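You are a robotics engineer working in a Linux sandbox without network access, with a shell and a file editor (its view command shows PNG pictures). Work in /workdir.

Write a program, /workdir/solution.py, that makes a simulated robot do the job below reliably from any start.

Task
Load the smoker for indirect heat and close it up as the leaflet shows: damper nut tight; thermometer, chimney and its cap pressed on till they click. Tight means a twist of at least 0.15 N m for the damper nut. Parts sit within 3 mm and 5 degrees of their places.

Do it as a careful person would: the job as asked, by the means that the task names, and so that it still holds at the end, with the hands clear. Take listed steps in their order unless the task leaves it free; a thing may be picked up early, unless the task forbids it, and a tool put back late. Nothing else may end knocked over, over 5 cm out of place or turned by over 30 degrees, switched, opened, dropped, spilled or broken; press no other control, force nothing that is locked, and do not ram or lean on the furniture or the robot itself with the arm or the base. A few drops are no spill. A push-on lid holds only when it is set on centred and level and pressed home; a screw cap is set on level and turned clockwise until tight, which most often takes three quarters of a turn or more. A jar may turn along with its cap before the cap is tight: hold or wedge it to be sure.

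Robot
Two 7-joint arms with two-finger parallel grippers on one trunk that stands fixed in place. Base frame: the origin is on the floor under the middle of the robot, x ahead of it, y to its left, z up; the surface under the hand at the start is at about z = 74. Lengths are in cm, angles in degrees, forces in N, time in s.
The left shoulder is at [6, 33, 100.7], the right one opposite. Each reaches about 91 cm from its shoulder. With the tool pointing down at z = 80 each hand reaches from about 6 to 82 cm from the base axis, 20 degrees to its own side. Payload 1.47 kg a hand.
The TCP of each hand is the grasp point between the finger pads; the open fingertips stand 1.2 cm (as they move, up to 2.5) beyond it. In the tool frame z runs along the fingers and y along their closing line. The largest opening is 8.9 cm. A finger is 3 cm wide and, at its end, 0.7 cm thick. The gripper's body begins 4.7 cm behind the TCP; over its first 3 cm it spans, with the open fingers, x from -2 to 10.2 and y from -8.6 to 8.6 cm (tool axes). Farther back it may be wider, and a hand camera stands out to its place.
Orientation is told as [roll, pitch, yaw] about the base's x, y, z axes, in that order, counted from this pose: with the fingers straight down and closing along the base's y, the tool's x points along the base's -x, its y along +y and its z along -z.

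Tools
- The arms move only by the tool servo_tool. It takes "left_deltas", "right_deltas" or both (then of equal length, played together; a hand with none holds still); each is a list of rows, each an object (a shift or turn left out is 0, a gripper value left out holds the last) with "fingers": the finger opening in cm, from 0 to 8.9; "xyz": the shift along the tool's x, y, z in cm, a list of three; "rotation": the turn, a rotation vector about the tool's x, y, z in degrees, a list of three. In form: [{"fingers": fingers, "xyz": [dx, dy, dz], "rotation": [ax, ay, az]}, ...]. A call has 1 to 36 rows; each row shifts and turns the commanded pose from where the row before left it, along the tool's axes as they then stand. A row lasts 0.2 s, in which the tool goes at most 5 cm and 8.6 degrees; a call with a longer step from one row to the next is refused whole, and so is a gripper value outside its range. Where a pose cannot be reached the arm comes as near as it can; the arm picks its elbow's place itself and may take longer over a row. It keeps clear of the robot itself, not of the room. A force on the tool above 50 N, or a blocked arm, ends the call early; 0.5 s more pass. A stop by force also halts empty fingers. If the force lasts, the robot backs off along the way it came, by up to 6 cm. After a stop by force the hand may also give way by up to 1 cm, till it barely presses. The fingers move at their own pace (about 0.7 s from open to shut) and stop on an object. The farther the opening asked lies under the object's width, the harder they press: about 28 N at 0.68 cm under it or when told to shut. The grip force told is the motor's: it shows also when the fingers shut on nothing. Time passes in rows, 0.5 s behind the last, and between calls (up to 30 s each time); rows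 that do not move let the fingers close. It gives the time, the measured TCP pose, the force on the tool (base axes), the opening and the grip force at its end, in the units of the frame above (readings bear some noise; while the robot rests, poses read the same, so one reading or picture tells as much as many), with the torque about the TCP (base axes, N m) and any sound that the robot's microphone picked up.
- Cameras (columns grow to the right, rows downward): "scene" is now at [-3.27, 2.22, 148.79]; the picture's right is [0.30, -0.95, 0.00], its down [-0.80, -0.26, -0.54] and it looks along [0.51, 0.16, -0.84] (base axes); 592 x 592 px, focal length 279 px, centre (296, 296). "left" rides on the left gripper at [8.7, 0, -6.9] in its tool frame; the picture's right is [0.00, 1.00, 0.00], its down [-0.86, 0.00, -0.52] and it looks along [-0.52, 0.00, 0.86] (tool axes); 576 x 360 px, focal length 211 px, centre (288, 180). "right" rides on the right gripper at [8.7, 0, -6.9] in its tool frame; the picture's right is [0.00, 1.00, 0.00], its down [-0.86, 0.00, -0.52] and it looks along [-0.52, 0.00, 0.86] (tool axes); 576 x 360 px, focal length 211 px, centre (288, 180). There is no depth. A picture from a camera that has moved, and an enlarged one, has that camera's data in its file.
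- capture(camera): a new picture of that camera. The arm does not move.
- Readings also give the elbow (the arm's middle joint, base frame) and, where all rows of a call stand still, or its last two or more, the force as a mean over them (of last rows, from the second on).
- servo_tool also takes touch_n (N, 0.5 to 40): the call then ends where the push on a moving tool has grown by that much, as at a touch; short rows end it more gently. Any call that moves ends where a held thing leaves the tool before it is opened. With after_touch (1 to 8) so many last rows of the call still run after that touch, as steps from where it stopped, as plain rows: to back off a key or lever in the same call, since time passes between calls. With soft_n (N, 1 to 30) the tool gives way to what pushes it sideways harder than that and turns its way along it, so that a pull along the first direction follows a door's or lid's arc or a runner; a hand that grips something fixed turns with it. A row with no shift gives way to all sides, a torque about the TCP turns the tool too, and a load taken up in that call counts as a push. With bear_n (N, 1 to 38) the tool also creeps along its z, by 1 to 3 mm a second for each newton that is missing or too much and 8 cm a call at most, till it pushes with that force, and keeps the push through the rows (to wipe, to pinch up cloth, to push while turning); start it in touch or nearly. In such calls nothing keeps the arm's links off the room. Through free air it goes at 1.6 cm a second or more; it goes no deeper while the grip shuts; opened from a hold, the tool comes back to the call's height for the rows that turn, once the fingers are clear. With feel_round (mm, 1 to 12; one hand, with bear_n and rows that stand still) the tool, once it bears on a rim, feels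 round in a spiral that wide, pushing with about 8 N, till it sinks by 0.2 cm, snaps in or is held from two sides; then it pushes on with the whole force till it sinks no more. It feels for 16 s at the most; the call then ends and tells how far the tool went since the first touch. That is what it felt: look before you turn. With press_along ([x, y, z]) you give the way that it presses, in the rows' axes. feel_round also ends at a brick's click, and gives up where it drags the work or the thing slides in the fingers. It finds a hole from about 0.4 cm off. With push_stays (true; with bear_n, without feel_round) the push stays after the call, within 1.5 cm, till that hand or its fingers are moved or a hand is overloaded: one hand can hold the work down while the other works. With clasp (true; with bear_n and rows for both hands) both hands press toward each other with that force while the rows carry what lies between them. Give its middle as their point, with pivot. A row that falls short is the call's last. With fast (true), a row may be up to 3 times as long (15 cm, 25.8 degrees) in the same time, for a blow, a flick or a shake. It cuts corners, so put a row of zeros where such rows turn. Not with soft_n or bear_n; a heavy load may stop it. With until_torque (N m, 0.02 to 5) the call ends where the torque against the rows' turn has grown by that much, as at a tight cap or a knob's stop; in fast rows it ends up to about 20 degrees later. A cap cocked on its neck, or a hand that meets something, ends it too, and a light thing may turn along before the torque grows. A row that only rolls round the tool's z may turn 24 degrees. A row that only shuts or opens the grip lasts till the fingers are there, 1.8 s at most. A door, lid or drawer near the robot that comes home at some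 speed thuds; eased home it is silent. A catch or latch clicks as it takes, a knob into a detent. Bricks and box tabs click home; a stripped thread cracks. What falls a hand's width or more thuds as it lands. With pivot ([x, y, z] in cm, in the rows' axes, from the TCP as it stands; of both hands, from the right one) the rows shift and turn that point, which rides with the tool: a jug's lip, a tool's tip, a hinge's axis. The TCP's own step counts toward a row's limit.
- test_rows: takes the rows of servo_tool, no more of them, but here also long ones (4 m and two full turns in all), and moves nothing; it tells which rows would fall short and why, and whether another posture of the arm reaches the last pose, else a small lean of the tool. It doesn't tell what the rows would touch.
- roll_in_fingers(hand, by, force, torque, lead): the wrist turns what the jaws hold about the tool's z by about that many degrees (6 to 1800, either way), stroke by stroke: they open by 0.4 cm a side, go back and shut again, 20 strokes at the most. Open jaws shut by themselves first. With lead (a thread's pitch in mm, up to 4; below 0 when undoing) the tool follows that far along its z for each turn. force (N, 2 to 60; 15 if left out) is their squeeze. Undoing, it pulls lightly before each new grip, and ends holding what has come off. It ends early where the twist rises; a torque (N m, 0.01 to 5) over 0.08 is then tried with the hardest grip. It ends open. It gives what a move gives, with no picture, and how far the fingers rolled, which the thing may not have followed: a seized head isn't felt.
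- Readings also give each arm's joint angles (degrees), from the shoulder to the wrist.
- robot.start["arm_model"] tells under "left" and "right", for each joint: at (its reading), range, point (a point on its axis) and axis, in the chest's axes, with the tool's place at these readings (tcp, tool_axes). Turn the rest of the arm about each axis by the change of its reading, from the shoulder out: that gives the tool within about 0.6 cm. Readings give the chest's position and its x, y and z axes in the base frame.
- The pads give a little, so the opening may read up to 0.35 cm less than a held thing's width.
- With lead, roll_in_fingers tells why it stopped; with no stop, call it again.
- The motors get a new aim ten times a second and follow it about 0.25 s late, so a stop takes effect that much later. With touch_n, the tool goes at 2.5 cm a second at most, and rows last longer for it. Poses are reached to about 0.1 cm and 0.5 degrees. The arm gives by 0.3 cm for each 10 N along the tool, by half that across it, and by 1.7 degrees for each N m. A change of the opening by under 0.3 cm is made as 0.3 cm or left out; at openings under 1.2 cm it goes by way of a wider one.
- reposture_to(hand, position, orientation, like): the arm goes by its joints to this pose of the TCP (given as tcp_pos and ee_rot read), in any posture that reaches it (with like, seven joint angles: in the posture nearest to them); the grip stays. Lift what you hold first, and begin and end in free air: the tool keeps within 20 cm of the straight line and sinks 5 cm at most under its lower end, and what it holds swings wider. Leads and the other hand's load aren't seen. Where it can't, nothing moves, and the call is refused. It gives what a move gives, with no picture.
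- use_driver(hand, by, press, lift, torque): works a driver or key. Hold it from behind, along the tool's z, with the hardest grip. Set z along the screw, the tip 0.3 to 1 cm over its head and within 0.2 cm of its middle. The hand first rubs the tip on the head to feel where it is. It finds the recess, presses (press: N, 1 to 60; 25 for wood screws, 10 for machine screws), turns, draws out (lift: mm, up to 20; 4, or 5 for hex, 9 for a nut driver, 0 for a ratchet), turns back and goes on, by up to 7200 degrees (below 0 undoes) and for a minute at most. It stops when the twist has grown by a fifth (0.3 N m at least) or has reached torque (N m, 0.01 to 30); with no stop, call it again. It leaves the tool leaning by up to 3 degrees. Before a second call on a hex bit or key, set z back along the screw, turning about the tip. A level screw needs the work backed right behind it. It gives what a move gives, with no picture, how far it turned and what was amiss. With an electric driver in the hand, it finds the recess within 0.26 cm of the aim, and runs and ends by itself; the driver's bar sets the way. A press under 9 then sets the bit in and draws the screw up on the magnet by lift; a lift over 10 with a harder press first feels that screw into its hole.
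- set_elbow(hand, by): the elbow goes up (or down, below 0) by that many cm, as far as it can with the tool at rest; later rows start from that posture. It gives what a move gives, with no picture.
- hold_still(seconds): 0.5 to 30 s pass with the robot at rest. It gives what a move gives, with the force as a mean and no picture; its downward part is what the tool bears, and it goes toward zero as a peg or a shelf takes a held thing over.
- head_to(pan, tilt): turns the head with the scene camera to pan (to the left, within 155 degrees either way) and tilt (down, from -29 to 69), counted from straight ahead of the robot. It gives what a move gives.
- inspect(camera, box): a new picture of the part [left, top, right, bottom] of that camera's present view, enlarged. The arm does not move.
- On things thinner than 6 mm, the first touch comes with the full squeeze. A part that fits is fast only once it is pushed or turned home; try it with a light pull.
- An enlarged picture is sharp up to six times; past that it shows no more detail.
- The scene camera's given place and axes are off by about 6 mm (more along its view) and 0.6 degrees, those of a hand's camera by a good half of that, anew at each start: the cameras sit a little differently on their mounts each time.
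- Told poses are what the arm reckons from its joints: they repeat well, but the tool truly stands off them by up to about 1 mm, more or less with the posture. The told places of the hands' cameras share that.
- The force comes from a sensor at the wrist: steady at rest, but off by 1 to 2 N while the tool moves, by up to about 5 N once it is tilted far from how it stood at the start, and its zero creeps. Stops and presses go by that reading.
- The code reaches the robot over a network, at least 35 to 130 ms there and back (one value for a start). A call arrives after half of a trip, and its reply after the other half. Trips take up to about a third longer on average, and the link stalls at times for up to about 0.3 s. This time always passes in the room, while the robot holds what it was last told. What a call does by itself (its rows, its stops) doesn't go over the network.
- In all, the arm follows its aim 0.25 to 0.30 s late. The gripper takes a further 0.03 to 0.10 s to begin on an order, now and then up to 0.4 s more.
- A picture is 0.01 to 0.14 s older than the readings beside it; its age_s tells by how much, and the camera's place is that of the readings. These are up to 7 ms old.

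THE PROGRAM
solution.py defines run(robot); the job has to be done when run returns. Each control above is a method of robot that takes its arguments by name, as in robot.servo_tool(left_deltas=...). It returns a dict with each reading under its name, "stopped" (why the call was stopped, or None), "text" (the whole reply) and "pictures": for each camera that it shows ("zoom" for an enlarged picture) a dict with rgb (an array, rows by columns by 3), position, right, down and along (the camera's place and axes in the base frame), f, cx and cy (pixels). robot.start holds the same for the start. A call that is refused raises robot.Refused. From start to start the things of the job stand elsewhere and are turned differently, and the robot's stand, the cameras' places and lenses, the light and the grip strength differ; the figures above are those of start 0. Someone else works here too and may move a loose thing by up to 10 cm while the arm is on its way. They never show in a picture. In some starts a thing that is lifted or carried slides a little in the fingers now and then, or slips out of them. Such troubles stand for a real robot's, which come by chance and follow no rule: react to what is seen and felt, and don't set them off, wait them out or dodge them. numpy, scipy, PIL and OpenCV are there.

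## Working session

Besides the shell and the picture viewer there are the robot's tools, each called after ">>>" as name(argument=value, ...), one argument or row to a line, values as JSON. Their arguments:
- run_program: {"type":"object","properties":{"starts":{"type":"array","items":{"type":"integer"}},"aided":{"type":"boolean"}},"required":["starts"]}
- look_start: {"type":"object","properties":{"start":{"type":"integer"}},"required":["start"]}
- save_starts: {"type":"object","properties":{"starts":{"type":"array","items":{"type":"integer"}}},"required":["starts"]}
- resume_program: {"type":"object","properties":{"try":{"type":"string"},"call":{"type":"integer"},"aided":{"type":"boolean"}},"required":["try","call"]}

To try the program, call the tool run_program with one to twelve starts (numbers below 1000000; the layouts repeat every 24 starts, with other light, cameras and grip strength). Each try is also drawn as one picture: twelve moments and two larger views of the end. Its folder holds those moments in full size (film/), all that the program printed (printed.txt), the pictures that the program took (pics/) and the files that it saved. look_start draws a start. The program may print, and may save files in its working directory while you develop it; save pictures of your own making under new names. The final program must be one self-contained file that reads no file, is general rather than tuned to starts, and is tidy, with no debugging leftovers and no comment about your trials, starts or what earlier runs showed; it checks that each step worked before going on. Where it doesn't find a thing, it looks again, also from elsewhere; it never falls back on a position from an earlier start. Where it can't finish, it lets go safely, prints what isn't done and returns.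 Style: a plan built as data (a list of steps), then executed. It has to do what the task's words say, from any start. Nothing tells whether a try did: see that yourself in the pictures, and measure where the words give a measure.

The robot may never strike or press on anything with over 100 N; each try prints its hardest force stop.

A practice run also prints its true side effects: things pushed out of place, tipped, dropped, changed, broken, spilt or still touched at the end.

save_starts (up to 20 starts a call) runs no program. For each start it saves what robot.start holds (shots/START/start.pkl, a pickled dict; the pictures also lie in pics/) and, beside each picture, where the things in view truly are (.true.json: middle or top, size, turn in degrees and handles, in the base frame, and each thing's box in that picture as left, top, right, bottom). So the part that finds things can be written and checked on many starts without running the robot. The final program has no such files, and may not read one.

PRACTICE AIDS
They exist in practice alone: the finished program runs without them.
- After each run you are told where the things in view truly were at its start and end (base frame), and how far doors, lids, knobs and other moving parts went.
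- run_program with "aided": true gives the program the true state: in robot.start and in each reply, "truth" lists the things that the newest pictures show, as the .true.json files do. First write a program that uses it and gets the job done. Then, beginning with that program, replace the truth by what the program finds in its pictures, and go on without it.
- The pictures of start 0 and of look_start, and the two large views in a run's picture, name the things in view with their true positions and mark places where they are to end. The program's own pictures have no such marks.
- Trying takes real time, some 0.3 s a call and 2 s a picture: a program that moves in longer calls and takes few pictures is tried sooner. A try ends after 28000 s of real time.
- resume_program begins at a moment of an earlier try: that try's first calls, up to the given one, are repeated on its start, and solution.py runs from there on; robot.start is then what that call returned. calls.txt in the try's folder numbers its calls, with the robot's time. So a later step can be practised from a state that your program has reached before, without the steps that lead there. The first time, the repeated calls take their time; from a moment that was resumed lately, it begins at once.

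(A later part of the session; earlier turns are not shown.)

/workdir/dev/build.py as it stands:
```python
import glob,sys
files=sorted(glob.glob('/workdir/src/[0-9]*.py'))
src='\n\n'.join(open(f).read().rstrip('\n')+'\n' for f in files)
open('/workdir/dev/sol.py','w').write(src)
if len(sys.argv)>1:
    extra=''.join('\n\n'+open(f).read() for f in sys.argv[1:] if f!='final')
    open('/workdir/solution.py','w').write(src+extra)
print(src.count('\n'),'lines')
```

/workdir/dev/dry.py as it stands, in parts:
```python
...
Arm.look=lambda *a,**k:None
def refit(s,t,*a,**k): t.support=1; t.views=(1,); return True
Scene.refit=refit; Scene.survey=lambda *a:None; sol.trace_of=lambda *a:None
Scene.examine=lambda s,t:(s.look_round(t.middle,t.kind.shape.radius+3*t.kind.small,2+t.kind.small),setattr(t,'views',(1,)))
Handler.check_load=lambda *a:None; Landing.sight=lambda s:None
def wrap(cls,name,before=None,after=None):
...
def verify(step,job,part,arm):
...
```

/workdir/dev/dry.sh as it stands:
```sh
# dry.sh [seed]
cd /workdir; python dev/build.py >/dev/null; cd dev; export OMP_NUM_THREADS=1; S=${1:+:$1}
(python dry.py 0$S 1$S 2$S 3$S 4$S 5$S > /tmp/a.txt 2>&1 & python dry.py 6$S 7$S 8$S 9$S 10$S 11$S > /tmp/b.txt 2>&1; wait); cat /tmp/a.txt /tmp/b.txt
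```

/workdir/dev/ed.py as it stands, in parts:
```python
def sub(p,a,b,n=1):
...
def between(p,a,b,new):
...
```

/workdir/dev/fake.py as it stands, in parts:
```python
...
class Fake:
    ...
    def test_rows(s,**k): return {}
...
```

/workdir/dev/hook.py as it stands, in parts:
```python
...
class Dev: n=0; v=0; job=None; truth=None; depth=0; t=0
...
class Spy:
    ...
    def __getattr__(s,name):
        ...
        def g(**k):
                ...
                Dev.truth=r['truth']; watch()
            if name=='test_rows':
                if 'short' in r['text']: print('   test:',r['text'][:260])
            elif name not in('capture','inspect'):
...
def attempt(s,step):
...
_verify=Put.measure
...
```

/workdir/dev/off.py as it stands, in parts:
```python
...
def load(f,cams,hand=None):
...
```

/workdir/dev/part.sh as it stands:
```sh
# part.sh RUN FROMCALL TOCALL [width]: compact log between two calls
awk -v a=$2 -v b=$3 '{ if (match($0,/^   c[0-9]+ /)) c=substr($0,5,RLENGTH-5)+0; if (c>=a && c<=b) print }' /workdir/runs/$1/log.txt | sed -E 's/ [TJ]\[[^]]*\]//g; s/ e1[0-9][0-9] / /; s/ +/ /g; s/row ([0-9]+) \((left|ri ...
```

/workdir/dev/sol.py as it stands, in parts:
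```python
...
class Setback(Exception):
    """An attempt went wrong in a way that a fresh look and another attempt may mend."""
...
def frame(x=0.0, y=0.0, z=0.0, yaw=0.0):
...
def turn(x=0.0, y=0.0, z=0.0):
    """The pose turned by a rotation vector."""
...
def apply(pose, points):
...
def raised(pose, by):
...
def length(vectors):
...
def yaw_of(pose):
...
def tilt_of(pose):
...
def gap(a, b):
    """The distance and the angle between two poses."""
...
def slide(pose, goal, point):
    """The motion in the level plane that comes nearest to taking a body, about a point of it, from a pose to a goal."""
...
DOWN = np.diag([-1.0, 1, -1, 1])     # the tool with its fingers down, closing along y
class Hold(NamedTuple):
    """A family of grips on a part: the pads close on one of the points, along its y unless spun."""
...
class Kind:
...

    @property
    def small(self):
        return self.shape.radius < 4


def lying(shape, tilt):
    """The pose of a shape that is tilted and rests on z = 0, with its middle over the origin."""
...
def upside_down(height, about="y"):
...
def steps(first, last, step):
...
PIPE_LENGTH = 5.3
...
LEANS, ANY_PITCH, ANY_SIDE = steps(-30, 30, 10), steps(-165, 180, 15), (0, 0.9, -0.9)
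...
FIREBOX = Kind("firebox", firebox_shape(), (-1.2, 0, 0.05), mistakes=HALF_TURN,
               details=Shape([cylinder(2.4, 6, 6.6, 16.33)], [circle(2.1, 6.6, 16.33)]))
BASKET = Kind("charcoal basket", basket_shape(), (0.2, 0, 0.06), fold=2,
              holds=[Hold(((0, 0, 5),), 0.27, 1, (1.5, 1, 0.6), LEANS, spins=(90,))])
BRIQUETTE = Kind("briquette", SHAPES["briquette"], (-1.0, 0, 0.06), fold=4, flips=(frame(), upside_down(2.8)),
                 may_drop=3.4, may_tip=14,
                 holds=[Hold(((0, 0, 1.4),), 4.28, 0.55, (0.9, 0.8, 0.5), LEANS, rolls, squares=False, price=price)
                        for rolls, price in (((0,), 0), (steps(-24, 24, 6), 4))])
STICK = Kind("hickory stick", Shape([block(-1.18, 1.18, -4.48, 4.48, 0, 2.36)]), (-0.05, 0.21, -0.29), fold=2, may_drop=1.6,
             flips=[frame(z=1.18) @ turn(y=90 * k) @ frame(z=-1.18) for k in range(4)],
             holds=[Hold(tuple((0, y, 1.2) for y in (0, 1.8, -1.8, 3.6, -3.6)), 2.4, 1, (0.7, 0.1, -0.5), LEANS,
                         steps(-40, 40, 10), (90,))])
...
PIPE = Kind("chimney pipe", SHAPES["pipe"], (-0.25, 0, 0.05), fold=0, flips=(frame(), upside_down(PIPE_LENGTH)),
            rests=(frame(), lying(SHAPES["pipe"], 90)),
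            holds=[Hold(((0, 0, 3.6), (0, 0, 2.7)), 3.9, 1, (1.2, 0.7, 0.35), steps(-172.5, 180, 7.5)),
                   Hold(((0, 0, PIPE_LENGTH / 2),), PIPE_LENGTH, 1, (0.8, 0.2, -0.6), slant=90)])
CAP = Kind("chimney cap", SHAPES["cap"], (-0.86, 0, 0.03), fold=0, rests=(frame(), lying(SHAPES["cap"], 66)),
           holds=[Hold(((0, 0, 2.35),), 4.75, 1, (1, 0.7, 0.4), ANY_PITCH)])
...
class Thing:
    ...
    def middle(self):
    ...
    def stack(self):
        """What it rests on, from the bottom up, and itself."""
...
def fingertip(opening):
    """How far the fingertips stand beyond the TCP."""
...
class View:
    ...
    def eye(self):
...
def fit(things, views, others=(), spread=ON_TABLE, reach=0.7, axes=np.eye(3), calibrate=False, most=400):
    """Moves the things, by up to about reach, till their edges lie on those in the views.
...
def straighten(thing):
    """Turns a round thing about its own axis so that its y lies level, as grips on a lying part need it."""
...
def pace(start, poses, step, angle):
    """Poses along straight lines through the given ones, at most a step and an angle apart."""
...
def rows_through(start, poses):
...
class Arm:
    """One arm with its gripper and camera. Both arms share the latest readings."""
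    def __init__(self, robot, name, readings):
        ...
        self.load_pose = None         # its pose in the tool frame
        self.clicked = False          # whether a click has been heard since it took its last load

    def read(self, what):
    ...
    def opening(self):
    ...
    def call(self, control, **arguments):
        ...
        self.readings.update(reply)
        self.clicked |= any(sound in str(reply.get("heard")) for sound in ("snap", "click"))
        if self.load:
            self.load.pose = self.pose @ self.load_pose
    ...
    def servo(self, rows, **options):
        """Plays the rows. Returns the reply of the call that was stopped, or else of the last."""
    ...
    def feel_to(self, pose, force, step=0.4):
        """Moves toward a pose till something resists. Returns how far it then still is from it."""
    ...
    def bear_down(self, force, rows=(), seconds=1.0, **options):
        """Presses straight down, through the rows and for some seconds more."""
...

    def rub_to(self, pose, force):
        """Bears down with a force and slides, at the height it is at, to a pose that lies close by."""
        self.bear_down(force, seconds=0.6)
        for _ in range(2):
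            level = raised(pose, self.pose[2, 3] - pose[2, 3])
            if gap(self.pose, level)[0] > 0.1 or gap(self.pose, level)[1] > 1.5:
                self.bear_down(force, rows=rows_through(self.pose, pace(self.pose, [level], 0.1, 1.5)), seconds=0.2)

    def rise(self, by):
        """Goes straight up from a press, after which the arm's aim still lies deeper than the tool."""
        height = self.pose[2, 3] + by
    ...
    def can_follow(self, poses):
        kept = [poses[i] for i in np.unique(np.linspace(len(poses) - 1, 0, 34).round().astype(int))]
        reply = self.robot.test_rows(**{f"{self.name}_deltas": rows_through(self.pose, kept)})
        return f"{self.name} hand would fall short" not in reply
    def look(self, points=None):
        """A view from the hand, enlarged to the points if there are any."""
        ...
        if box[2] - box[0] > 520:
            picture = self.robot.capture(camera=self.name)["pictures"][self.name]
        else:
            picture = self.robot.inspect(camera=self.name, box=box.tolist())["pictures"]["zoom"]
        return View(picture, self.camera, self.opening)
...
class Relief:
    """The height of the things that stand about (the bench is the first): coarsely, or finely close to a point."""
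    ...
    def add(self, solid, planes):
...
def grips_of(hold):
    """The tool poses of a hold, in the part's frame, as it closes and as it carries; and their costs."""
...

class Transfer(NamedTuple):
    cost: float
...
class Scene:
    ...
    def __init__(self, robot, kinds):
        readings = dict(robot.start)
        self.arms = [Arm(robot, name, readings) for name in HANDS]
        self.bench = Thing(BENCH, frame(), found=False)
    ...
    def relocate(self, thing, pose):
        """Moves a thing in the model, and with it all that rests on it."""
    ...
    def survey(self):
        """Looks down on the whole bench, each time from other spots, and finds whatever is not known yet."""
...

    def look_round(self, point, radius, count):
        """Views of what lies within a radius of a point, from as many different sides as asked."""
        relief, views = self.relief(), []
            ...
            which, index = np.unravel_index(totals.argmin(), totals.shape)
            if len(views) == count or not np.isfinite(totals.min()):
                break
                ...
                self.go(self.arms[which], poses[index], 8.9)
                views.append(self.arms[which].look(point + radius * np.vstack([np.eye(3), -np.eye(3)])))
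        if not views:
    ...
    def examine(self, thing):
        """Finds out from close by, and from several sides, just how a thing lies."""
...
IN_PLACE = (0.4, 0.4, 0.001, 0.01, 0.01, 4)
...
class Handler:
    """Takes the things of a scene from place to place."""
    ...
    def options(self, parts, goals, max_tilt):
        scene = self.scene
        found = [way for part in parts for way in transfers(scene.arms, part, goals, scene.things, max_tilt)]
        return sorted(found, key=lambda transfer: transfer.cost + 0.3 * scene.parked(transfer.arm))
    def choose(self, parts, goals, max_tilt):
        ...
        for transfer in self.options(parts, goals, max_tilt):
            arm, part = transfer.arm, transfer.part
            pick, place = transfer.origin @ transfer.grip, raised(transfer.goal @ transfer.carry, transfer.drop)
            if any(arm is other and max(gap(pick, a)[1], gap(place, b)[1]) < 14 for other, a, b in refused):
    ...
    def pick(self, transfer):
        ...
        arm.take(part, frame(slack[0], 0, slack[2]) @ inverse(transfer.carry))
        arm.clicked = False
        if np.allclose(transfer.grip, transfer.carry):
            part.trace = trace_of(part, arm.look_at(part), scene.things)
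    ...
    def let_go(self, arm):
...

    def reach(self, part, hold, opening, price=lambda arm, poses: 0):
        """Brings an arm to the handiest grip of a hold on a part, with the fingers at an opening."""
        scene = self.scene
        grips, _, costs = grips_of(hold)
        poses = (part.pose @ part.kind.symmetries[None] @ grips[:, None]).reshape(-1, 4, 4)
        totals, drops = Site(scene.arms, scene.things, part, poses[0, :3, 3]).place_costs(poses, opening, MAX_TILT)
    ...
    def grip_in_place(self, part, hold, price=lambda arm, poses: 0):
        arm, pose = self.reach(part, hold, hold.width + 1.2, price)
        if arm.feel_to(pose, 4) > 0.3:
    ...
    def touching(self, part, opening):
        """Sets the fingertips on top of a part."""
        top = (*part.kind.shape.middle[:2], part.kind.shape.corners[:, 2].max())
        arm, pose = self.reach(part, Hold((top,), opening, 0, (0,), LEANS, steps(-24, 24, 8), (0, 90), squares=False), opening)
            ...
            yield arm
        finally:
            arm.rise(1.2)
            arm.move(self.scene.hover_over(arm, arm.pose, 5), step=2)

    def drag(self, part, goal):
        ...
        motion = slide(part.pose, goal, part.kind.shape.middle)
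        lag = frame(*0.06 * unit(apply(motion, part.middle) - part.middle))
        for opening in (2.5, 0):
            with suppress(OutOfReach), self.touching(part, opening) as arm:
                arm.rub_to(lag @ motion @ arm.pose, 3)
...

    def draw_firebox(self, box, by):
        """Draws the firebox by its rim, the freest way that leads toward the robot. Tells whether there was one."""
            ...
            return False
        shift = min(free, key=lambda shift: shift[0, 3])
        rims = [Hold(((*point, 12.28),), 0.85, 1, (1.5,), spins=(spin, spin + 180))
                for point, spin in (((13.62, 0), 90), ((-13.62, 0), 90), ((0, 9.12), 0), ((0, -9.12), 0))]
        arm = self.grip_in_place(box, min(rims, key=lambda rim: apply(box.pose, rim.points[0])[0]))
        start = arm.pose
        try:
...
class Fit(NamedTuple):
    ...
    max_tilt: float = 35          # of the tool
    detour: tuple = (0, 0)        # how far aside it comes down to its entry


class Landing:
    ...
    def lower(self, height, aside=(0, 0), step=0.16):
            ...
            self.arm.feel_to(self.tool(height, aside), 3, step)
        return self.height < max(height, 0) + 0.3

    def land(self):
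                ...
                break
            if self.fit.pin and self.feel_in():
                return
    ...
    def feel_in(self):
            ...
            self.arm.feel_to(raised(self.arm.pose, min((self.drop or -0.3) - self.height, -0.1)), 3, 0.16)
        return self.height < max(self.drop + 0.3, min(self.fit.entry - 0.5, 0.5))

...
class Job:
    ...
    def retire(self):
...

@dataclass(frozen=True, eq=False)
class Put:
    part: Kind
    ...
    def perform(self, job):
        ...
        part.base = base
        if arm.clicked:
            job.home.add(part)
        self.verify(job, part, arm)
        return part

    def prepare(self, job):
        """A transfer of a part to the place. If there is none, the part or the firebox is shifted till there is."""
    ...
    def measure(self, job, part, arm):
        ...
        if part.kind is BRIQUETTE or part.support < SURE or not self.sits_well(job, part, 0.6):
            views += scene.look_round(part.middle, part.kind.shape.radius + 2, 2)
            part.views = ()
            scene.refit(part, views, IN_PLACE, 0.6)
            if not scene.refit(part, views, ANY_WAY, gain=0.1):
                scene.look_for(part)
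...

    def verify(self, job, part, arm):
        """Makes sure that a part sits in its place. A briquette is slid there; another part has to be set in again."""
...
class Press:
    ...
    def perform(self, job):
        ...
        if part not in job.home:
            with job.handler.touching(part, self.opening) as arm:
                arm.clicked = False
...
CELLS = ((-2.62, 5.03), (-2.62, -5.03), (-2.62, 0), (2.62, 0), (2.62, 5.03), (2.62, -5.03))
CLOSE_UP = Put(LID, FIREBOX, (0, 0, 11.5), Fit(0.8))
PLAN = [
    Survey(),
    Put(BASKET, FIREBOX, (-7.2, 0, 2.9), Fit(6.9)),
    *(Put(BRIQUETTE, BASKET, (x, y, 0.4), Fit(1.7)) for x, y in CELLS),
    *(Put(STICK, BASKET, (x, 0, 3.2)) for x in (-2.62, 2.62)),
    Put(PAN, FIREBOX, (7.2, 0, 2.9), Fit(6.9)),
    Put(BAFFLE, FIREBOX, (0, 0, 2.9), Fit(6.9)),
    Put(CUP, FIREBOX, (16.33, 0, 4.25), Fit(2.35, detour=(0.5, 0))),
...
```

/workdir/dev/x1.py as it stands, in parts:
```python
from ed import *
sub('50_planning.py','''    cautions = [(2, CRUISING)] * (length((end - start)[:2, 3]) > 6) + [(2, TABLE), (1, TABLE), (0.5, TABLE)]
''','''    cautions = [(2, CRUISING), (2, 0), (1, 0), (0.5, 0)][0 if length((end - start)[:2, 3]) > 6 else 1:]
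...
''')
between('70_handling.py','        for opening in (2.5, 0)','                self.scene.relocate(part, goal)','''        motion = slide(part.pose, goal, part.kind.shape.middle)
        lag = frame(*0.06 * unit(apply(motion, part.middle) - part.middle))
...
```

```bash
cd /workdir; sh dev/part.sh 023_start35 0 105 200 | grep -E "search|pipe|cap|==" | cut -c1-200 | tail -n +8; python - <<'E'
import pickle,numpy as np
np.set_printoptions(precision=1,suppress=True)
for f in ['runs/023_start35/state1.pkl','dev/known/11.pkl']:
    try: s=pickle.load(open(f,'rb'))
    except Exception as e: print(e); continue
    print([(t[0],t[1][:3,3].round(1),t[4]) for t in s['things'] if 'chim' in t[0] or 'bench' in t[0] or 'board' in t[0]])
E
ls dev/known dev
```

```text
 fit v13,14,15,16,9 chimney pipe sup 0.42 at[87.63 31.83 75.95] yaw 93.4 tilt 90.0 d[-0.07 -0.01 -0. ] r[ 0. 0. -0.2]
 refit v29,31,17,25 chimney pipe GONE s0.30 n5 at[87.63 31.83 75.95] yaw 93.4 tilt 90.0 d[0. 0. 0.]
 search 2 least 0.55 3.1s: 
 search 2 least 0.43 3.1s: 
 search 2 least 0.33 3.0s: 
 search 2 least 0.55 3.3s: 
 search 2 least 0.43 3.2s: chimney pipe [86.06 31.81 75.95] yaw -86 tilt 90 sup 0.50
 search 1 least 0.33 2.3s: chimney cap [ 71.33 -39.27 75.8 ] yaw -1 tilt 0 sup 0.33
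 fit v46,48,45,47,41 chimney pipe sup 0.50 at[86.05 31.81 75.95] yaw -85.9 tilt 90.0 d[-0.01 -0. -0. ] r[-0. -0. -0.]
 fit v44,42,43,41,37 chimney cap sup 0.34 at[ 71.33 -39.27 75.8 ] yaw -1.2 tilt 0.0 d[-0. -0. 0.] r[-0. -0. -0.4]
== step 1 put the charcoal basket in its place call 105 t 162.8 real 257
[('bench', array([56.3,  2.2, 74. ]), True), ('fittings board', array([ 65.4, -32.3,  74. ]), True), ('chimney pipe', array([85.9, 34.4, 75.9]), True), ('chimney cap', array([ 71.3, -39.3,  74. ]), True)]
[Errno 2] No such file or directory: 'dev/known/11.pkl'
dev:
b1.py
b2.py
base0.py
benches.pkl
best.py
build.py
drops.py
dry.py
dry.sh
e1.py
e2.py
e3.py
e_.py
ed.py
ev1.py
ev2.py
fake.py
fit.py
fk.py
geo.py
hook.py
j7.py
known
leaf.py
leaf2.py
leaf3.py
leaf4.py
leaf5.py
lg.sh
m_box.py
m_lid.py
m_rest.py
mont.py
off.py
p1.py
p2.py
p2.sh
p3.py
p4.py
p5.py
p6.py
par_box.pkl
part.sh
slides.py
sm.sh
smalltruth.py
snap
sol.py
t1.py
t2.py
t3.py
t4.py
t5.py
t6.py
t7.py
t8.py
tune.py
vv.py
x0.py
x1.py

dev/known:
known0.pkl
known1.pkl
known10.pkl
known11.pkl
known2.pkl
known3.pkl
known4.pkl
known5.pkl
known6.pkl
known7.pkl
known8.pkl
known9.pkl
```

```bash
cd /workdir; python dev/vv.py 023_start35 13 14 42 44 46 48; python - <<'E'
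import pickle,numpy as np
np.set_printoptions(precision=1,suppress=True)
for k in range(12):
    s=pickle.load(open(f'dev/known/known{k}.pkl','rb'))
    T=s['things'] if isinstance(s,dict) else s
    print(k,' '.join(f"{t[0].split()[-1][:5]}{t[1][:3,3].round(0)}t{np.degrees(np.arccos(np.clip(t[1][2,2],-1,1))):.0f}" for t in T if any(w in t[0] for w in('chim','bench','board','nut','therm','damper','cup'))))
E
```

```text
Traceback (most recent call last):
  File "<stdin>", line 6, in <module>
  File "<stdin>", line 6, in <genexpr>
  File "<stdin>", line 6, in <genexpr>
ValueError: The truth value of an array with more than one element is ambiguous. Use a.any() or a.all()
```

View /tmp/m.png

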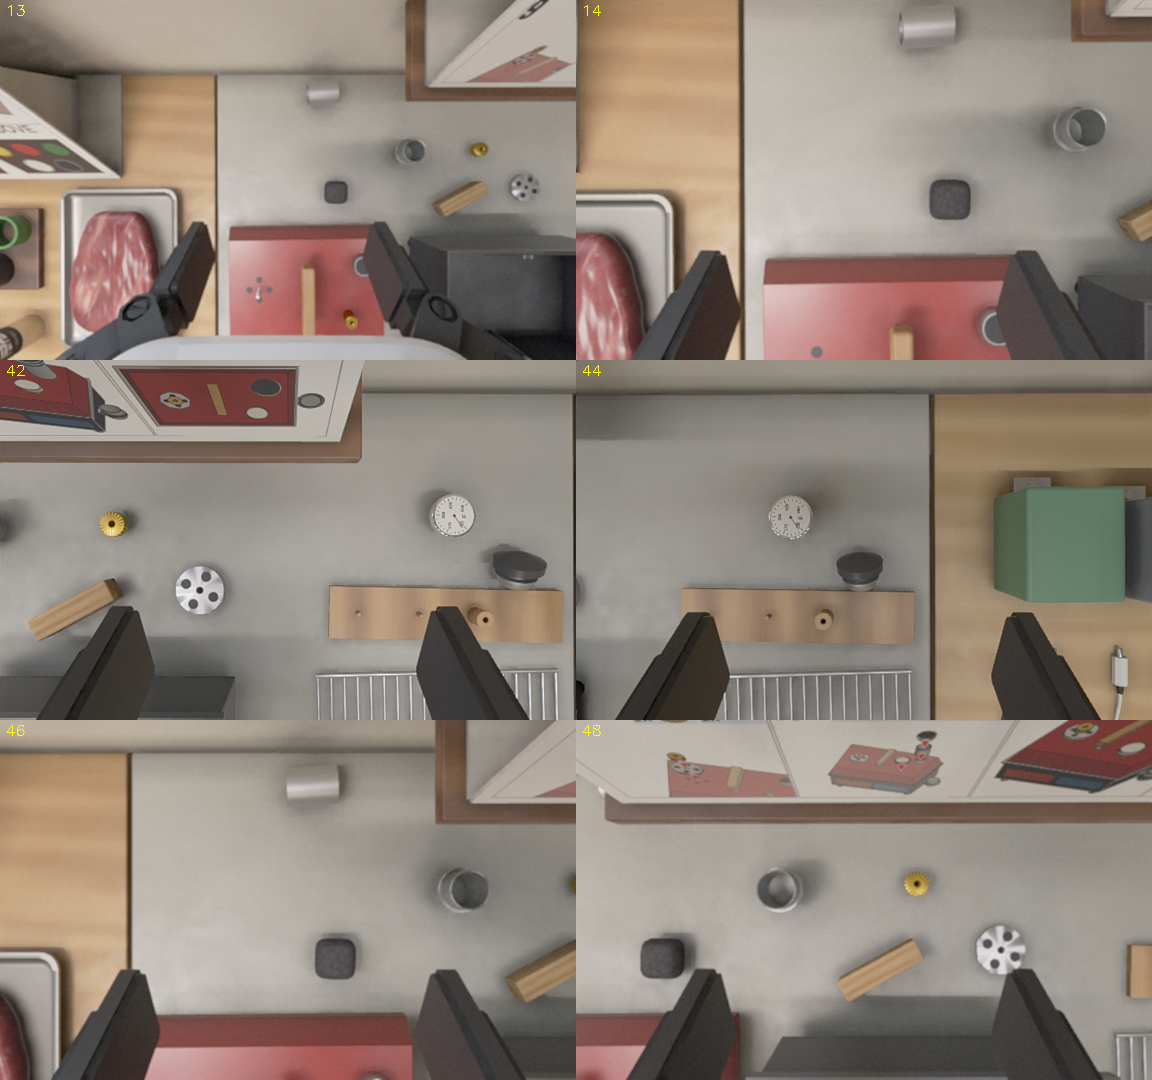

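```bash
cd /workdir; cp -r src dev/snap/src_c10; cat dev/ed.py; cat > dev/x2.py <<'E'
from ed import *
A,S,H,J,P='40_arm','60_scene','70_handling','80_job','50_planning'
sub(A,'''        self.clicked = False          # whether a click has been heard since it took its last load
''','')
sub(A,'''        self.clicked |= any(sound in str(reply.get("heard")) for sound in ("snap", "click"))
''','''        self.readings["clicks"] += any(sound in str(reply.get("heard")) for sound in ("snap", "click"))
''')
between(A,'    def rub_to(','    def rise(','''    def rub_to(self, pose, force):
        """Bears down with a force and slides, at the height it is at, to a pose that lies close by."""
        self.bear_down(force, seconds=0.6)
        level = raised(pose, self.pose[2, 3] - pose[2, 3])
        self.bear_down(force, rows_through(self.pose, pace(self.pose, [level], 0.1, 1.5)), 0.2)
        short = frame(*(pose - self.pose)[:2, 3])
        if length(short[:2, 3]) > 0.12:
            self.bear_down(force, rows_through(self.pose, pace(self.pose, [short @ self.pose], 0.1, 1.5)), 0.2)

''')
sub(A,'self.robot.test_rows(**{','self.call("test_rows", **{')
sub(A,'self.robot.capture(camera=self.name)','self.call("capture", camera=self.name)')
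sub(A,'self.robot.inspect(camera=self.name,','self.call("inspect", camera=self.name,')
sub(S,'readings = dict(robot.start)\n        self.arms = [Arm(robot, name, readings)','self.readings = dict(robot.start, clicks=0)\n        self.arms = [Arm(robot, name, self.readings)')
sub(S,'''    @property
    def things(self):''','''    @property
    def clicks(self):
        return self.readings["clicks"]

    @property
    def things(self):''')
sub(S,'''    def look_round(self, point, radius, count):
        """Views of what lies within a radius of a point, from as many different sides as asked."""''','''    def look_round(self, point, radius, count, wider=()):
        """Views of what lies within a radius of a point, and within any wider ones, from as many sides as asked."""''')
sub(S,'if len(views) == count or not','if len(views) == count * (1 + len(wider)) or not')
sub(S,'''                views.append(self.arms[which].look(point + radius * np.vstack([np.eye(3), -np.eye(3)])))''','''                views += [self.arms[which].look(point + r * np.vstack([np.eye(3), -np.eye(3)])) for r in (radius, *wider)]''')
sub(P,'''class Transfer(NamedTuple):''','''def touches_of(kind, opening):
    """The tool poses, in a part's frame, that set the fingertips on the middle of its top; and their costs.

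    A tool that leans meets a blunt top with the lowest edge of its fingertips.
    """
    poses, costs = [], []
    for pitch, roll, spin in product(LEANS, (0,) if opening else steps(-24, 24, 8), (0, 90)):
        lean = frame(*kind.shape.middle[:2], kind.shape.corners[:, 2].max(), spin) @ DOWN @ turn(y=pitch) @ turn(x=roll)
        poses.append(lean @ frame(*np.sign(lean[2, :2].round(2)) * (1.35, 0.6) * (kind is not CAP), -fingertip(opening)))
        costs.append(abs(pitch) / 30 + abs(roll) / 20)
    return np.array(poses), np.array(costs)


class Transfer(NamedTuple):''')
sub(H,'        arm.clicked = False\n','')
sub(H,'''    def reach(self, part, hold, opening, price=lambda arm, poses: 0):
        """Brings an arm to the handiest grip of a hold on a part, with the fingers at an opening."""
        scene = self.scene
        grips, _, costs = grips_of(hold)
''','''    def reach(self, part, grips, costs, opening, price=lambda arm, poses: 0):
        """Brings an arm to just over the handiest of some tool poses in a part's frame."""
        scene = self.scene
''')
sub(H,'''        arm, pose = self.reach(part, hold, hold.width + 1.2, price)''','''        grips, _, costs = grips_of(hold)
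        arm, pose = self.reach(part, grips, costs, hold.width + 1.2, price)''')
between(H,'        top = (*part.kind.shape.middle[:2]','        try:','''        arm, pose = self.reach(part, *touches_of(part.kind, opening), opening)
''')
sub(H,'''        for opening in (2.5, 0):
''','''        for opening in (2.5, 0) if abs(yaw_of(motion)) > 3 else (0,):
''')
sub(H,'lag = frame(*0.06 *','lag = frame(*0.07 *')
between(H,'    def draw_firebox(','        scene = self.scene\n        relief = Relief([thing for thing in scene.things if box','''    def shove(self, part, hold, motion):
        """Grips a part where it stands and slides it, with all that is in it."""
        arm = self.grip_in_place(part, hold)
        start = arm.pose
        try:
            for _ in range(2):
                if gap(arm.pose, motion @ start)[0] > 0.1:
                    arm.servo(rows_through(arm.pose, pace(arm.pose, [motion @ start], 0.3, 1)) + [{}])
            self.scene.relocate(part, slide(start, arm.pose, (0, 0, 0)) @ part.pose)
        finally:
            part.views = ()
            self.let_go(arm)
        self.scene.examine(part)

    def draw_firebox(self, box, by):
        """Draws the firebox by its rim, the freest way that leads toward the robot. Tells whether there was one."""
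''')
between(H,'        shift = min(free, key=lambda shift: shift[0, 3])','        return True\n\n\nclass Fit','''        rims = [Hold(((*point, 12.28),), 0.85, 1, (1.5,), spins=(spin, spin + 180))
                for point, spin in (((13.62, 0), 90), ((-13.62, 0), 90), ((0, 9.12), 0), ((0, -9.12), 0))]
        self.shove(box, min(rims, key=lambda rim: apply(box.pose, rim.points[0])[0]), min(free, key=lambda shift: shift[0, 3]))
''')
sub(H,'''    detour: tuple = (0, 0)        # how far aside it comes down to its entry
''','''    detour: tuple = (0, 0)        # how far aside it comes down to its entry
    slack: float = 0.3            # the height over its place under which nothing else can stop it
''')
sub(H,'return self.height < max(height, 0) + 0.3','return self.height < (height + 0.3 if height > 0 else self.fit.slack)')
sub(H,'if self.fit.pin and self.feel_in():','if (self.fit.pin or self.height < entry - 1) and self.feel_in():')
sub(H,'return self.height < max(self.drop + 0.3, min(self.fit.entry - 0.5, 0.5))','return self.height < self.drop + self.fit.slack')
sub(J,'''        arm, part = transfer.arm, transfer.part
        with job''','''        arm, part, clicks = transfer.arm, transfer.part, scene.clicks
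        with job''')
sub(J,'''        if arm.clicked:
            job.home.add(part)
        self.verify(job, part, arm)
''','''        self.verify(job, part, arm, clicks)
''')
sub(J,'''            views += scene.look_round(part.middle, part.kind.shape.radius + 2, 2)
            part.views = ()
            scene.refit(part, views, IN_PLACE, 0.6)
''','''            loose = part.stack[1:]
            views += scene.look_round(part.middle, part.kind.shape.radius + 2, 2, [11] * (len(loose) > 1))
            for thing in loose:
                thing.views = ()
                scene.refit(thing, views, IN_PLACE, 0.6)
''')
between(J,'    def verify(self','@dataclass(frozen=True, eq=False)\nclass Fetch','''    def verify(self, job, part, arm, clicks):
        """Makes sure that a part sits in its place. A briquette is slid there; another part has to be set in again."""
        self.measure(job, part, arm)
        if job.scene.clicks > clicks and self.fit.pin:
            job.home.add(part)
        for share in (0.7, 0.8, 0.85, 0.9, 1, 1):
            if part.kind is BRIQUETTE and not self.sits_well(job, part, share):
                with suppress(OutOfReach):
                    self.measure(job, part, job.handler.drag(part, self.seat(job, part)))
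        lenient = part.kind is BRIQUETTE or job.tries[self] >= 3
        if part not in job.home and not self.sits_well(job, part, 2.5 if lenient else 1):
            part.base = None
            raise Setback(f"the {part.kind.name} is off its place")


@dataclass(frozen=True, eq=False)
class Centre:
    """Slides a part back to its place if loading it has shifted it."""
    put: Put

    def __str__(self):
        return f"centre the {self.put.part.name}"

    def perform(self, job):
        part = job.the(self.put.part)
        for share in (0.6, 0.7, 0.8):
            if not self.put.sits_well(job, part, share):
                job.handler.shove(part, part.kind.holds[0], slide(part.pose, self.put.seat(job, part), part.kind.shape.middle))


''')
sub(J,'''        finally:
            job.handler.let_go(arm)
        raise Setback(f"the {self.part.name} does not get tight")''','''        finally:
            nut.base.views = ()
            job.handler.let_go(arm)
        raise Setback(f"the {self.part.name} does not get tight")''')
between(J,'            with job.handler.touching(part, self.opening) as arm:','            job.home.add(part)\n        return part\n\n\nCELLS','''            clicks, part.base.views = job.scene.clicks, ()
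            with job.handler.touching(part, self.opening) as arm:
                for force in (16, 26, 36):
                    if job.scene.clicks == clicks:
                        arm.bear_down(force)
            if job.scene.clicks == clicks:
                raise Setback(f"the {self.part.name} did not click")
''')
sub(J,'''CLOSE_UP = Put(''','''DEEP = Fit(6.9, slack=1.5)
SET_BASKET = Put(BASKET, FIREBOX, (-7.2, 0, 2.9), DEEP)
CLOSE_UP = Put(''')
sub(J,'    Put(BASKET, FIREBOX, (-7.2, 0, 2.9), Fit(6.9)),\n','    SET_BASKET,\n')
sub(J,'    *(Put(STICK,','    Centre(SET_BASKET),\n    *(Put(STICK,')
sub(J,'(7.2, 0, 2.9), Fit(6.9))','(7.2, 0, 2.9), DEEP)')
sub(J,'(0, 0, 2.9), Fit(6.9))','(0, 0, 2.9), DEEP)')
E
cd dev; python x2.py && python build.py && cat dry.py | head -70
```

```text
def sub(p,a,b,n=1):
    p='/workdir/src/'+p if '/' not in p else p
    s=open(p).read(); assert a in s,(p,a); open(p,'w').write(s.replace(a,b) if n==0 else s.replace(a,b,n))
def between(p,a,b,new):
    p='/workdir/src/'+p if '/' not in p else p
    s=open(p).read(); i=s.index(a); j=s.index(b,i) if b else len(s); open(p,'w').write(s[:i]+new+s[j:])Traceback (most recent call last):
  File "/workdir/dev/x2.py", line 3, in <module>
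    sub(A,'''        self.clicked = False          # whether a click has been heard since it took its last load
    ~~~^^^^^^^^^^^^^^^^^^^^^^^^^^^^^^^^^^^^^^^^^^^^^^^^^^^^^^^^^^^^^^^^^^^^^^^^^^^^^^^^^^^^^^^^^^^^^^^^^^^^^^^^
    ''','')
    ^^^^^^^
  File "/workdir/dev/ed.py", line 3, in sub
    s=open(p).read(); assert a in s,(p,a); open(p,'w').write(s.replace(a,b) if n==0 else s.replace(a,b,n))
      ~~~~^^^
FileNotFoundError: [Errno 2] No such file or directory: '/workdir/src/40_arm'
```

```bash
cd /workdir/dev; sed -i "s/^A,S,H,J,P=.*/A,S,H,J,P='40_arm.py','60_scene.py','70_handling.py','80_job.py','50_planning.py'/" x2.py; python x2.py && python build.py && cat dry.py | head -70
```

```text
2262 lines
"""whole job on a kinematic fake robot, no vision. dry.py [-v] layout[:seed] ..."""
from fake import *
import io,contextlib,traceback
V='-v' in sys.argv
class G: width=0; log=[]
def servo_tool(s,**k):
    if k.get('touch_n')==2.5: return s.read()
    for h in HANDS:
        for row in k.get(h+'_deltas',[]):
            s.rows+=1; s.P[h]=s.P[h]@twist(np.r_[row.get('xyz',[0,0,0]),row.get('rotation',[0,0,0])])
            if 'fingers' in row: s.w[h]=max(row['fingers'],G.width)
    return {**s.read(),'heard':'snap' if k.get('bear_n',0)>10 else None}
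Fake.servo_tool=servo_tool
Fake.roll_in_fingers=lambda s,**k:{**s.read(),'stopped':'torque asked for'}
Arm.look=lambda *a,**k:None
def refit(s,t,*a,**k): t.support=1; t.views=(1,); return True
Scene.refit=refit; Scene.survey=lambda *a:None; sol.trace_of=lambda *a:None
Scene.examine=lambda s,t:(s.look_round(t.middle,t.kind.shape.radius+3*t.kind.small,2+t.kind.small),setattr(t,'views',(1,)))
Handler.check_load=lambda *a:None; Landing.sight=lambda s:None
def wrap(cls,name,before=None,after=None):
    f=getattr(cls,name)
    def g(*a,**k):
        if before: before(*a,**k)
        r=f(*a,**k)
        if after: after(r,*a,**k)
        return r
    setattr(cls,name,g)
def short(k): return k.name.split()[-1][:5]
def desc(x): return f"{short(x.part.kind)} {x.arm.name[0]} c{x.cost:.1f}"+(f' d{x.drop:.1f}' if x.drop else '')+f' t{tilt_of(x.origin@x.grip@DOWN):.0f}/{tilt_of(x.goal@x.carry@DOWN):.0f}'+(f' tip{tilt_of(x.goal):.0f}' if tilt_of(x.goal)>1 else '')
def onpick(s,x):
    G.width=x.hold.width
    if V or x.cost>(12 if x.part.kind is BRIQUETTE else 7): G.log.append(desc(x))
wrap(Handler,'pick',onpick,lambda *a:setattr(G,'width',0))
wrap(Handler,'grip_in_place',lambda s,p,h,*a:setattr(G,'width',h.width),lambda *a:setattr(G,'width',0))
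wrap(Handler,'set_aside',lambda s,x,**k:G.log.append('STAGE '+desc(x)))
wrap(Handler,'draw_firebox',None,lambda r,s,b,by:G.log.append(f'DRAW {r} {b.pose[:2,3].round(1)}'))
wrap(Handler,'reach',None,lambda r,s,p,h,o,*a:(tilt_of(r[1]@DOWN)>(20 if p.kind is BRIQUETTE else 1) or p.kind is BRIQUETTE and not o) and G.log.append(f'reach {short(p.kind)} o{o} t{tilt_of(r[1]@DOWN):.0f}'))
_verify=Put.verify
def verify(step,job,part,arm):
    if part.kind is BRIQUETTE:
        try: job.handler.drag(part,step.seat(job,part))
        except Setback as e: G.log.append(str(e))
    _verify(step,job,part,arm)
Put.verify=verify
def shuffle(job,seed):
    """moves loose things about a little, as other layouts might"""
    rng=np.random.default_rng(seed); T=job.scene.inventory; B=T[0].pose
    for t in T[1:]:
        if t.kind is BOARD: continue
        for _ in range(20):
            big=t.kind is FIREBOX; m=frame(*t.middle[:2]); new=frame(*rng.uniform(-1,1,2)*(0.5 if big else 5))@m@frame(yaw=rng.uniform(-1,1)*(12 if big else 180 if t.kind.small else 30))@inverse(m)@t.pose
            c=apply(inverse(B)@new,t.kind.shape.hull)
            rel=Relief([o for o in T if o is not t],new[:3,3])
            if np.abs(c[:,0]).max()<31 and np.abs(c[:,1]).max()<47 and not ((c[:,0]>21.9)&(np.abs(c[:,1])<22.4)).any() and c[:,2].min()<.1 and rel.lift(new[None],t.kind.shape.surface,1.5)[0]<.05: t.pose=new; break
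if __name__=='__main__':
  sol.ATTEMPTS=2
  for arg in [a for a in sys.argv[1:] if a!='-v']:
    s,*seed=map(int,arg.split(':')); job=world(s); G.log=[]; G.width=0; t0=time.time(); out=io.StringIO()
    if seed: shuffle(job,seed[0])
    with contextlib.redirect_stdout(out): job.work(); job.retire()
    bad=[l for l in out.getvalue().split('\n') if l and 'degrees off' not in l]
    print(arg,f'{time.time()-t0:.0f}s rows {job.scene.arms[0].robot.rows}','; '.join(G.log+bad),'LEFT %d %s'%(len(job.left),[t.middle.round() for t in job.scene.inventory if t.kind is job.left[0].part][:1]) if job.left else '',flush=True)
```

```bash
cd /workdir/dev; python - <<'E'
from ed import *
sub('./dry.py',"lambda r,s,p,h,o,*a:(tilt_of(r[1]@DOWN)>(20 if p.kind is BRIQUETTE else 1) or p.kind is BRIQUETTE and not o)","lambda r,s,p,g,c,o,*a:(tilt_of(r[1]@DOWN)>(12 if p.kind is BRIQUETTE else 1))")
sub('./dry.py',"def verify(step,job,part,arm):","def verify(step,job,part,arm,*a):")
sub('./dry.py',"_verify(step,job,part,arm)","_verify(step,job,part,arm,*a)")
sub('./hook.py',"""            if name=='test_rows':
""","""            if r.get('heard') and name in('test_rows','capture','inspect'): print('HEARD in',name,r['heard'],Dev.n)
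            if name=='test_rows':
""")
E
grep -n "def read\|class Fake" -A6 fake.py | head -50; sh dry.sh 2>&1 | cut -c1-330
```

```text
11:class Fake:
12-    class Refused(Exception): pass
13-    def __init__(s): s.start=dict(S0); s.P={h:PARKED[h].copy() for h in HANDS}; s.w={h:8.9 for h in HANDS}; s.start.update(s.read()); s.rows=0
14:    def read(s):
15-        r={'stopped':None,'text':''}
16-        for h,P in s.P.items():
17-            r[h+'_tcp_pos']=P[:3,3].tolist(); r[h+'_ee_rot']=Rotation.from_matrix((P@DOWN)[:3,:3]).as_euler('xyz',degrees=True).tolist(); r[h+'_grip_width']=s.w[h]; r[h+'_gripper_force']=10; r[h+'_elbow']=[0,0,125]; r[h+'_joint angles']=[0]*7
18-        return r
19-    def servo_tool(s,**k):
20-        for h in HANDS:
0 20s rows 4158 briqu l c17.8 d2.1 t12/26 tip14; reach briqu o0 t14; briqu r c17.9 d2.1 t12/26 tip14; reach briqu o0 t14; reach briqu o0 t14; stick r c8.8 t22/10; STAGE nut l c4.8 t30/30; dampe r c10.7 t30/30 
1 19s rows 3753 briqu l c17.9 d2.1 t12/26 tip14; reach briqu o0 t14; briqu l c17.9 d2.1 t12/26 tip14; reach briqu o0 t14; DRAW True [51.5 17.2]; STAGE nut l c0.1 t0/0 
2 19s rows 3786 briqu l c17.9 d2.1 t12/26 tip14; reach briqu o0 t14; briqu l c18.0 d2.1 t12/26 tip14; reach briqu o0 t14; stick l c10.2 t30/0; dampe r c8.6 t40/40; STAGE dampe r c8.6 t40/40 
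3 23s rows 4219 briqu r c17.8 d2.1 t12/26 tip14; reach briqu o0 t14; briqu r c18.1 d2.1 t12/26 tip14; reach briqu o0 t14; STAGE therm r c4.9 t22/45; STAGE pipe l c5.4 t21/21 tip90 
4 26s rows 4090 briqu l c17.9 d2.1 t12/26 tip14; reach briqu o0 t14; briqu l c17.9 d2.1 t12/26 tip14; reach briqu o0 t14; DRAW True [51.5 12.4]; STAGE pipe l c4.9 t23/67 tip180 
5 23s rows 4019 briqu l c17.9 d2.1 t12/26 tip14; reach briqu o0 t14; briqu l c18.4 d2.1 t12/26 tip14; reach briqu o0 t14; STAGE pipe l c1.5 t15/0 tip90 
6 25s rows 4164 briqu r c18.6 d2.1 t12/26 tip14; reach briqu o0 t14; briqu r c17.8 d2.0 t12/26 tip14; reach briqu o0 t14; briqu l c12.9 d2.3 t30/30; briqu l c14.3 d2.3 t30/30; stick r c9.9 t30/0; STAGE pipe l c2.0 t15/0 tip90 
7 30s rows 4671 briqu l c17.9 d2.1 t12/26 tip14; reach briqu o0 t14; briqu l c17.8 d2.0 t12/26 tip14; reach briqu o0 t14; DRAW True [56.7 11.2]; STAGE nut r c5.1 t5/45; reach therm o0 t10; pipe l c9.0 t27/67 tip180; STAGE pipe l c9.0 t27/67 tip180; reach cap o0 t10 
8 19s rows 4111 briqu l c18.2 d2.1 t12/26 tip14; reach briqu o0 t14; briqu l c18.4 d2.1 t12/26 tip14; reach briqu o0 t14; briqu l c13.4 d1.8 t20/6 tip14; reach briqu o0 t14; STAGE dampe l c5.4 t30/30; nut r c7.3 t30/30 
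9 18s rows 4148 briqu l c18.1 d2.1 t12/26 tip14; reach briqu o0 t14; briqu r c17.9 d2.1 t12/26 tip14; reach briqu o0 t14; briqu r c16.6 d1.4 t21/8 tip14; reach briqu o0 t14; stick l c8.8 t22/10; cup l c8.6 t23/23; dampe r c8.4 t30/30; STAGE therm r c3.2 t12/45; reach cap o0 t10 
10 22s rows 4050 briqu l c18.0 d2.1 t12/26 tip14; reach briqu o0 t14; briqu l c18.0 d2.1 t12/26 tip14; reach briqu o0 t14; reach briqu o0 t14; pipe l c9.4 t33/30 tip90; STAGE pipe l c9.4 t33/30 tip90 
11 24s rows 4421 briqu l c17.9 d2.1 t12/26 tip14; reach briqu o0 t14; briqu l c17.8 d2.1 t12/26 tip14; reach briqu o0 t14; cup l c8.1 t15/15; nut r c10.1 t60/60; STAGE nut r c10.1 t60/60; STAGE pipe l c2.0 t45/0 tip90 
```

```bash
cd /workdir/dev; cat > e4.py <<'E'
ATTEMPTS=2
START=int(os.getcwd().split('start')[-1][:6].strip('/')) if 'start' in os.getcwd() else -1
def show(tag):
    print('TRUTH',tag,[{k:v for k,v in x.items() if k not in('box','size')} for x in Dev.truth if 'chimney' in x['name']])
def experiment(robot):
    job=Job(robot,PLAN); job.scene.survey(); job.done[PLAN[0]]=None
    if START in (0,35):
        TOLERANCE[0]=0.24
        for s in PLAN[1:9]: job.attempt(s)
    else:
        _ch=Handler.choose
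        def choose(s,parts,goals,mt):
            p=parts[0]
            if p.kind is not PIPE or tilt_of(p.pose)<45 or tilt_of(p.pose)>135: return _ch(s,parts,goals,mt)
            if (p.pose[1,2]>0)!=(START==29): p.pose=p.pose@upside_down(PIPE_LENGTH); straighten(p)
            show('lying'); print('pipe axis',p.pose[:3,2])
            keep=PIPE.symmetries; PIPE.__dict__['symmetries']=keep[:24]
            try: return _ch(s,parts,goals,mt)
            finally: PIPE.__dict__['symmetries']=keep
        Handler.choose=choose
        steps_=[s for s in PLAN if s is CLOSE_UP or getattr(s,'part',None) in (PIPE,CAP) and not isinstance(s,Fetch)]
        for s in steps_:
            for _ in range(1 if s is steps_[-1] else 2):
                if s not in job.done: job.attempt(s)
            job.scene.arms[0].look(); a=Dev.truth; job.scene.arms[1].look(); Dev.truth=a+Dev.truth; show(str(s))
        cap=job.the(CAP); arm=job.handler.grip_in_place(cap,CAP.holds[0]._replace(pitches=LEANS))
        print('PULL left',arm.feel_to(raised(arm.pose,.7),4,.1)); arm.look(); show('pulled'); job.handler.let_go(arm)
    job.retire()
E
python build.py hook.py e4.py
```

```text
2262 lines
```

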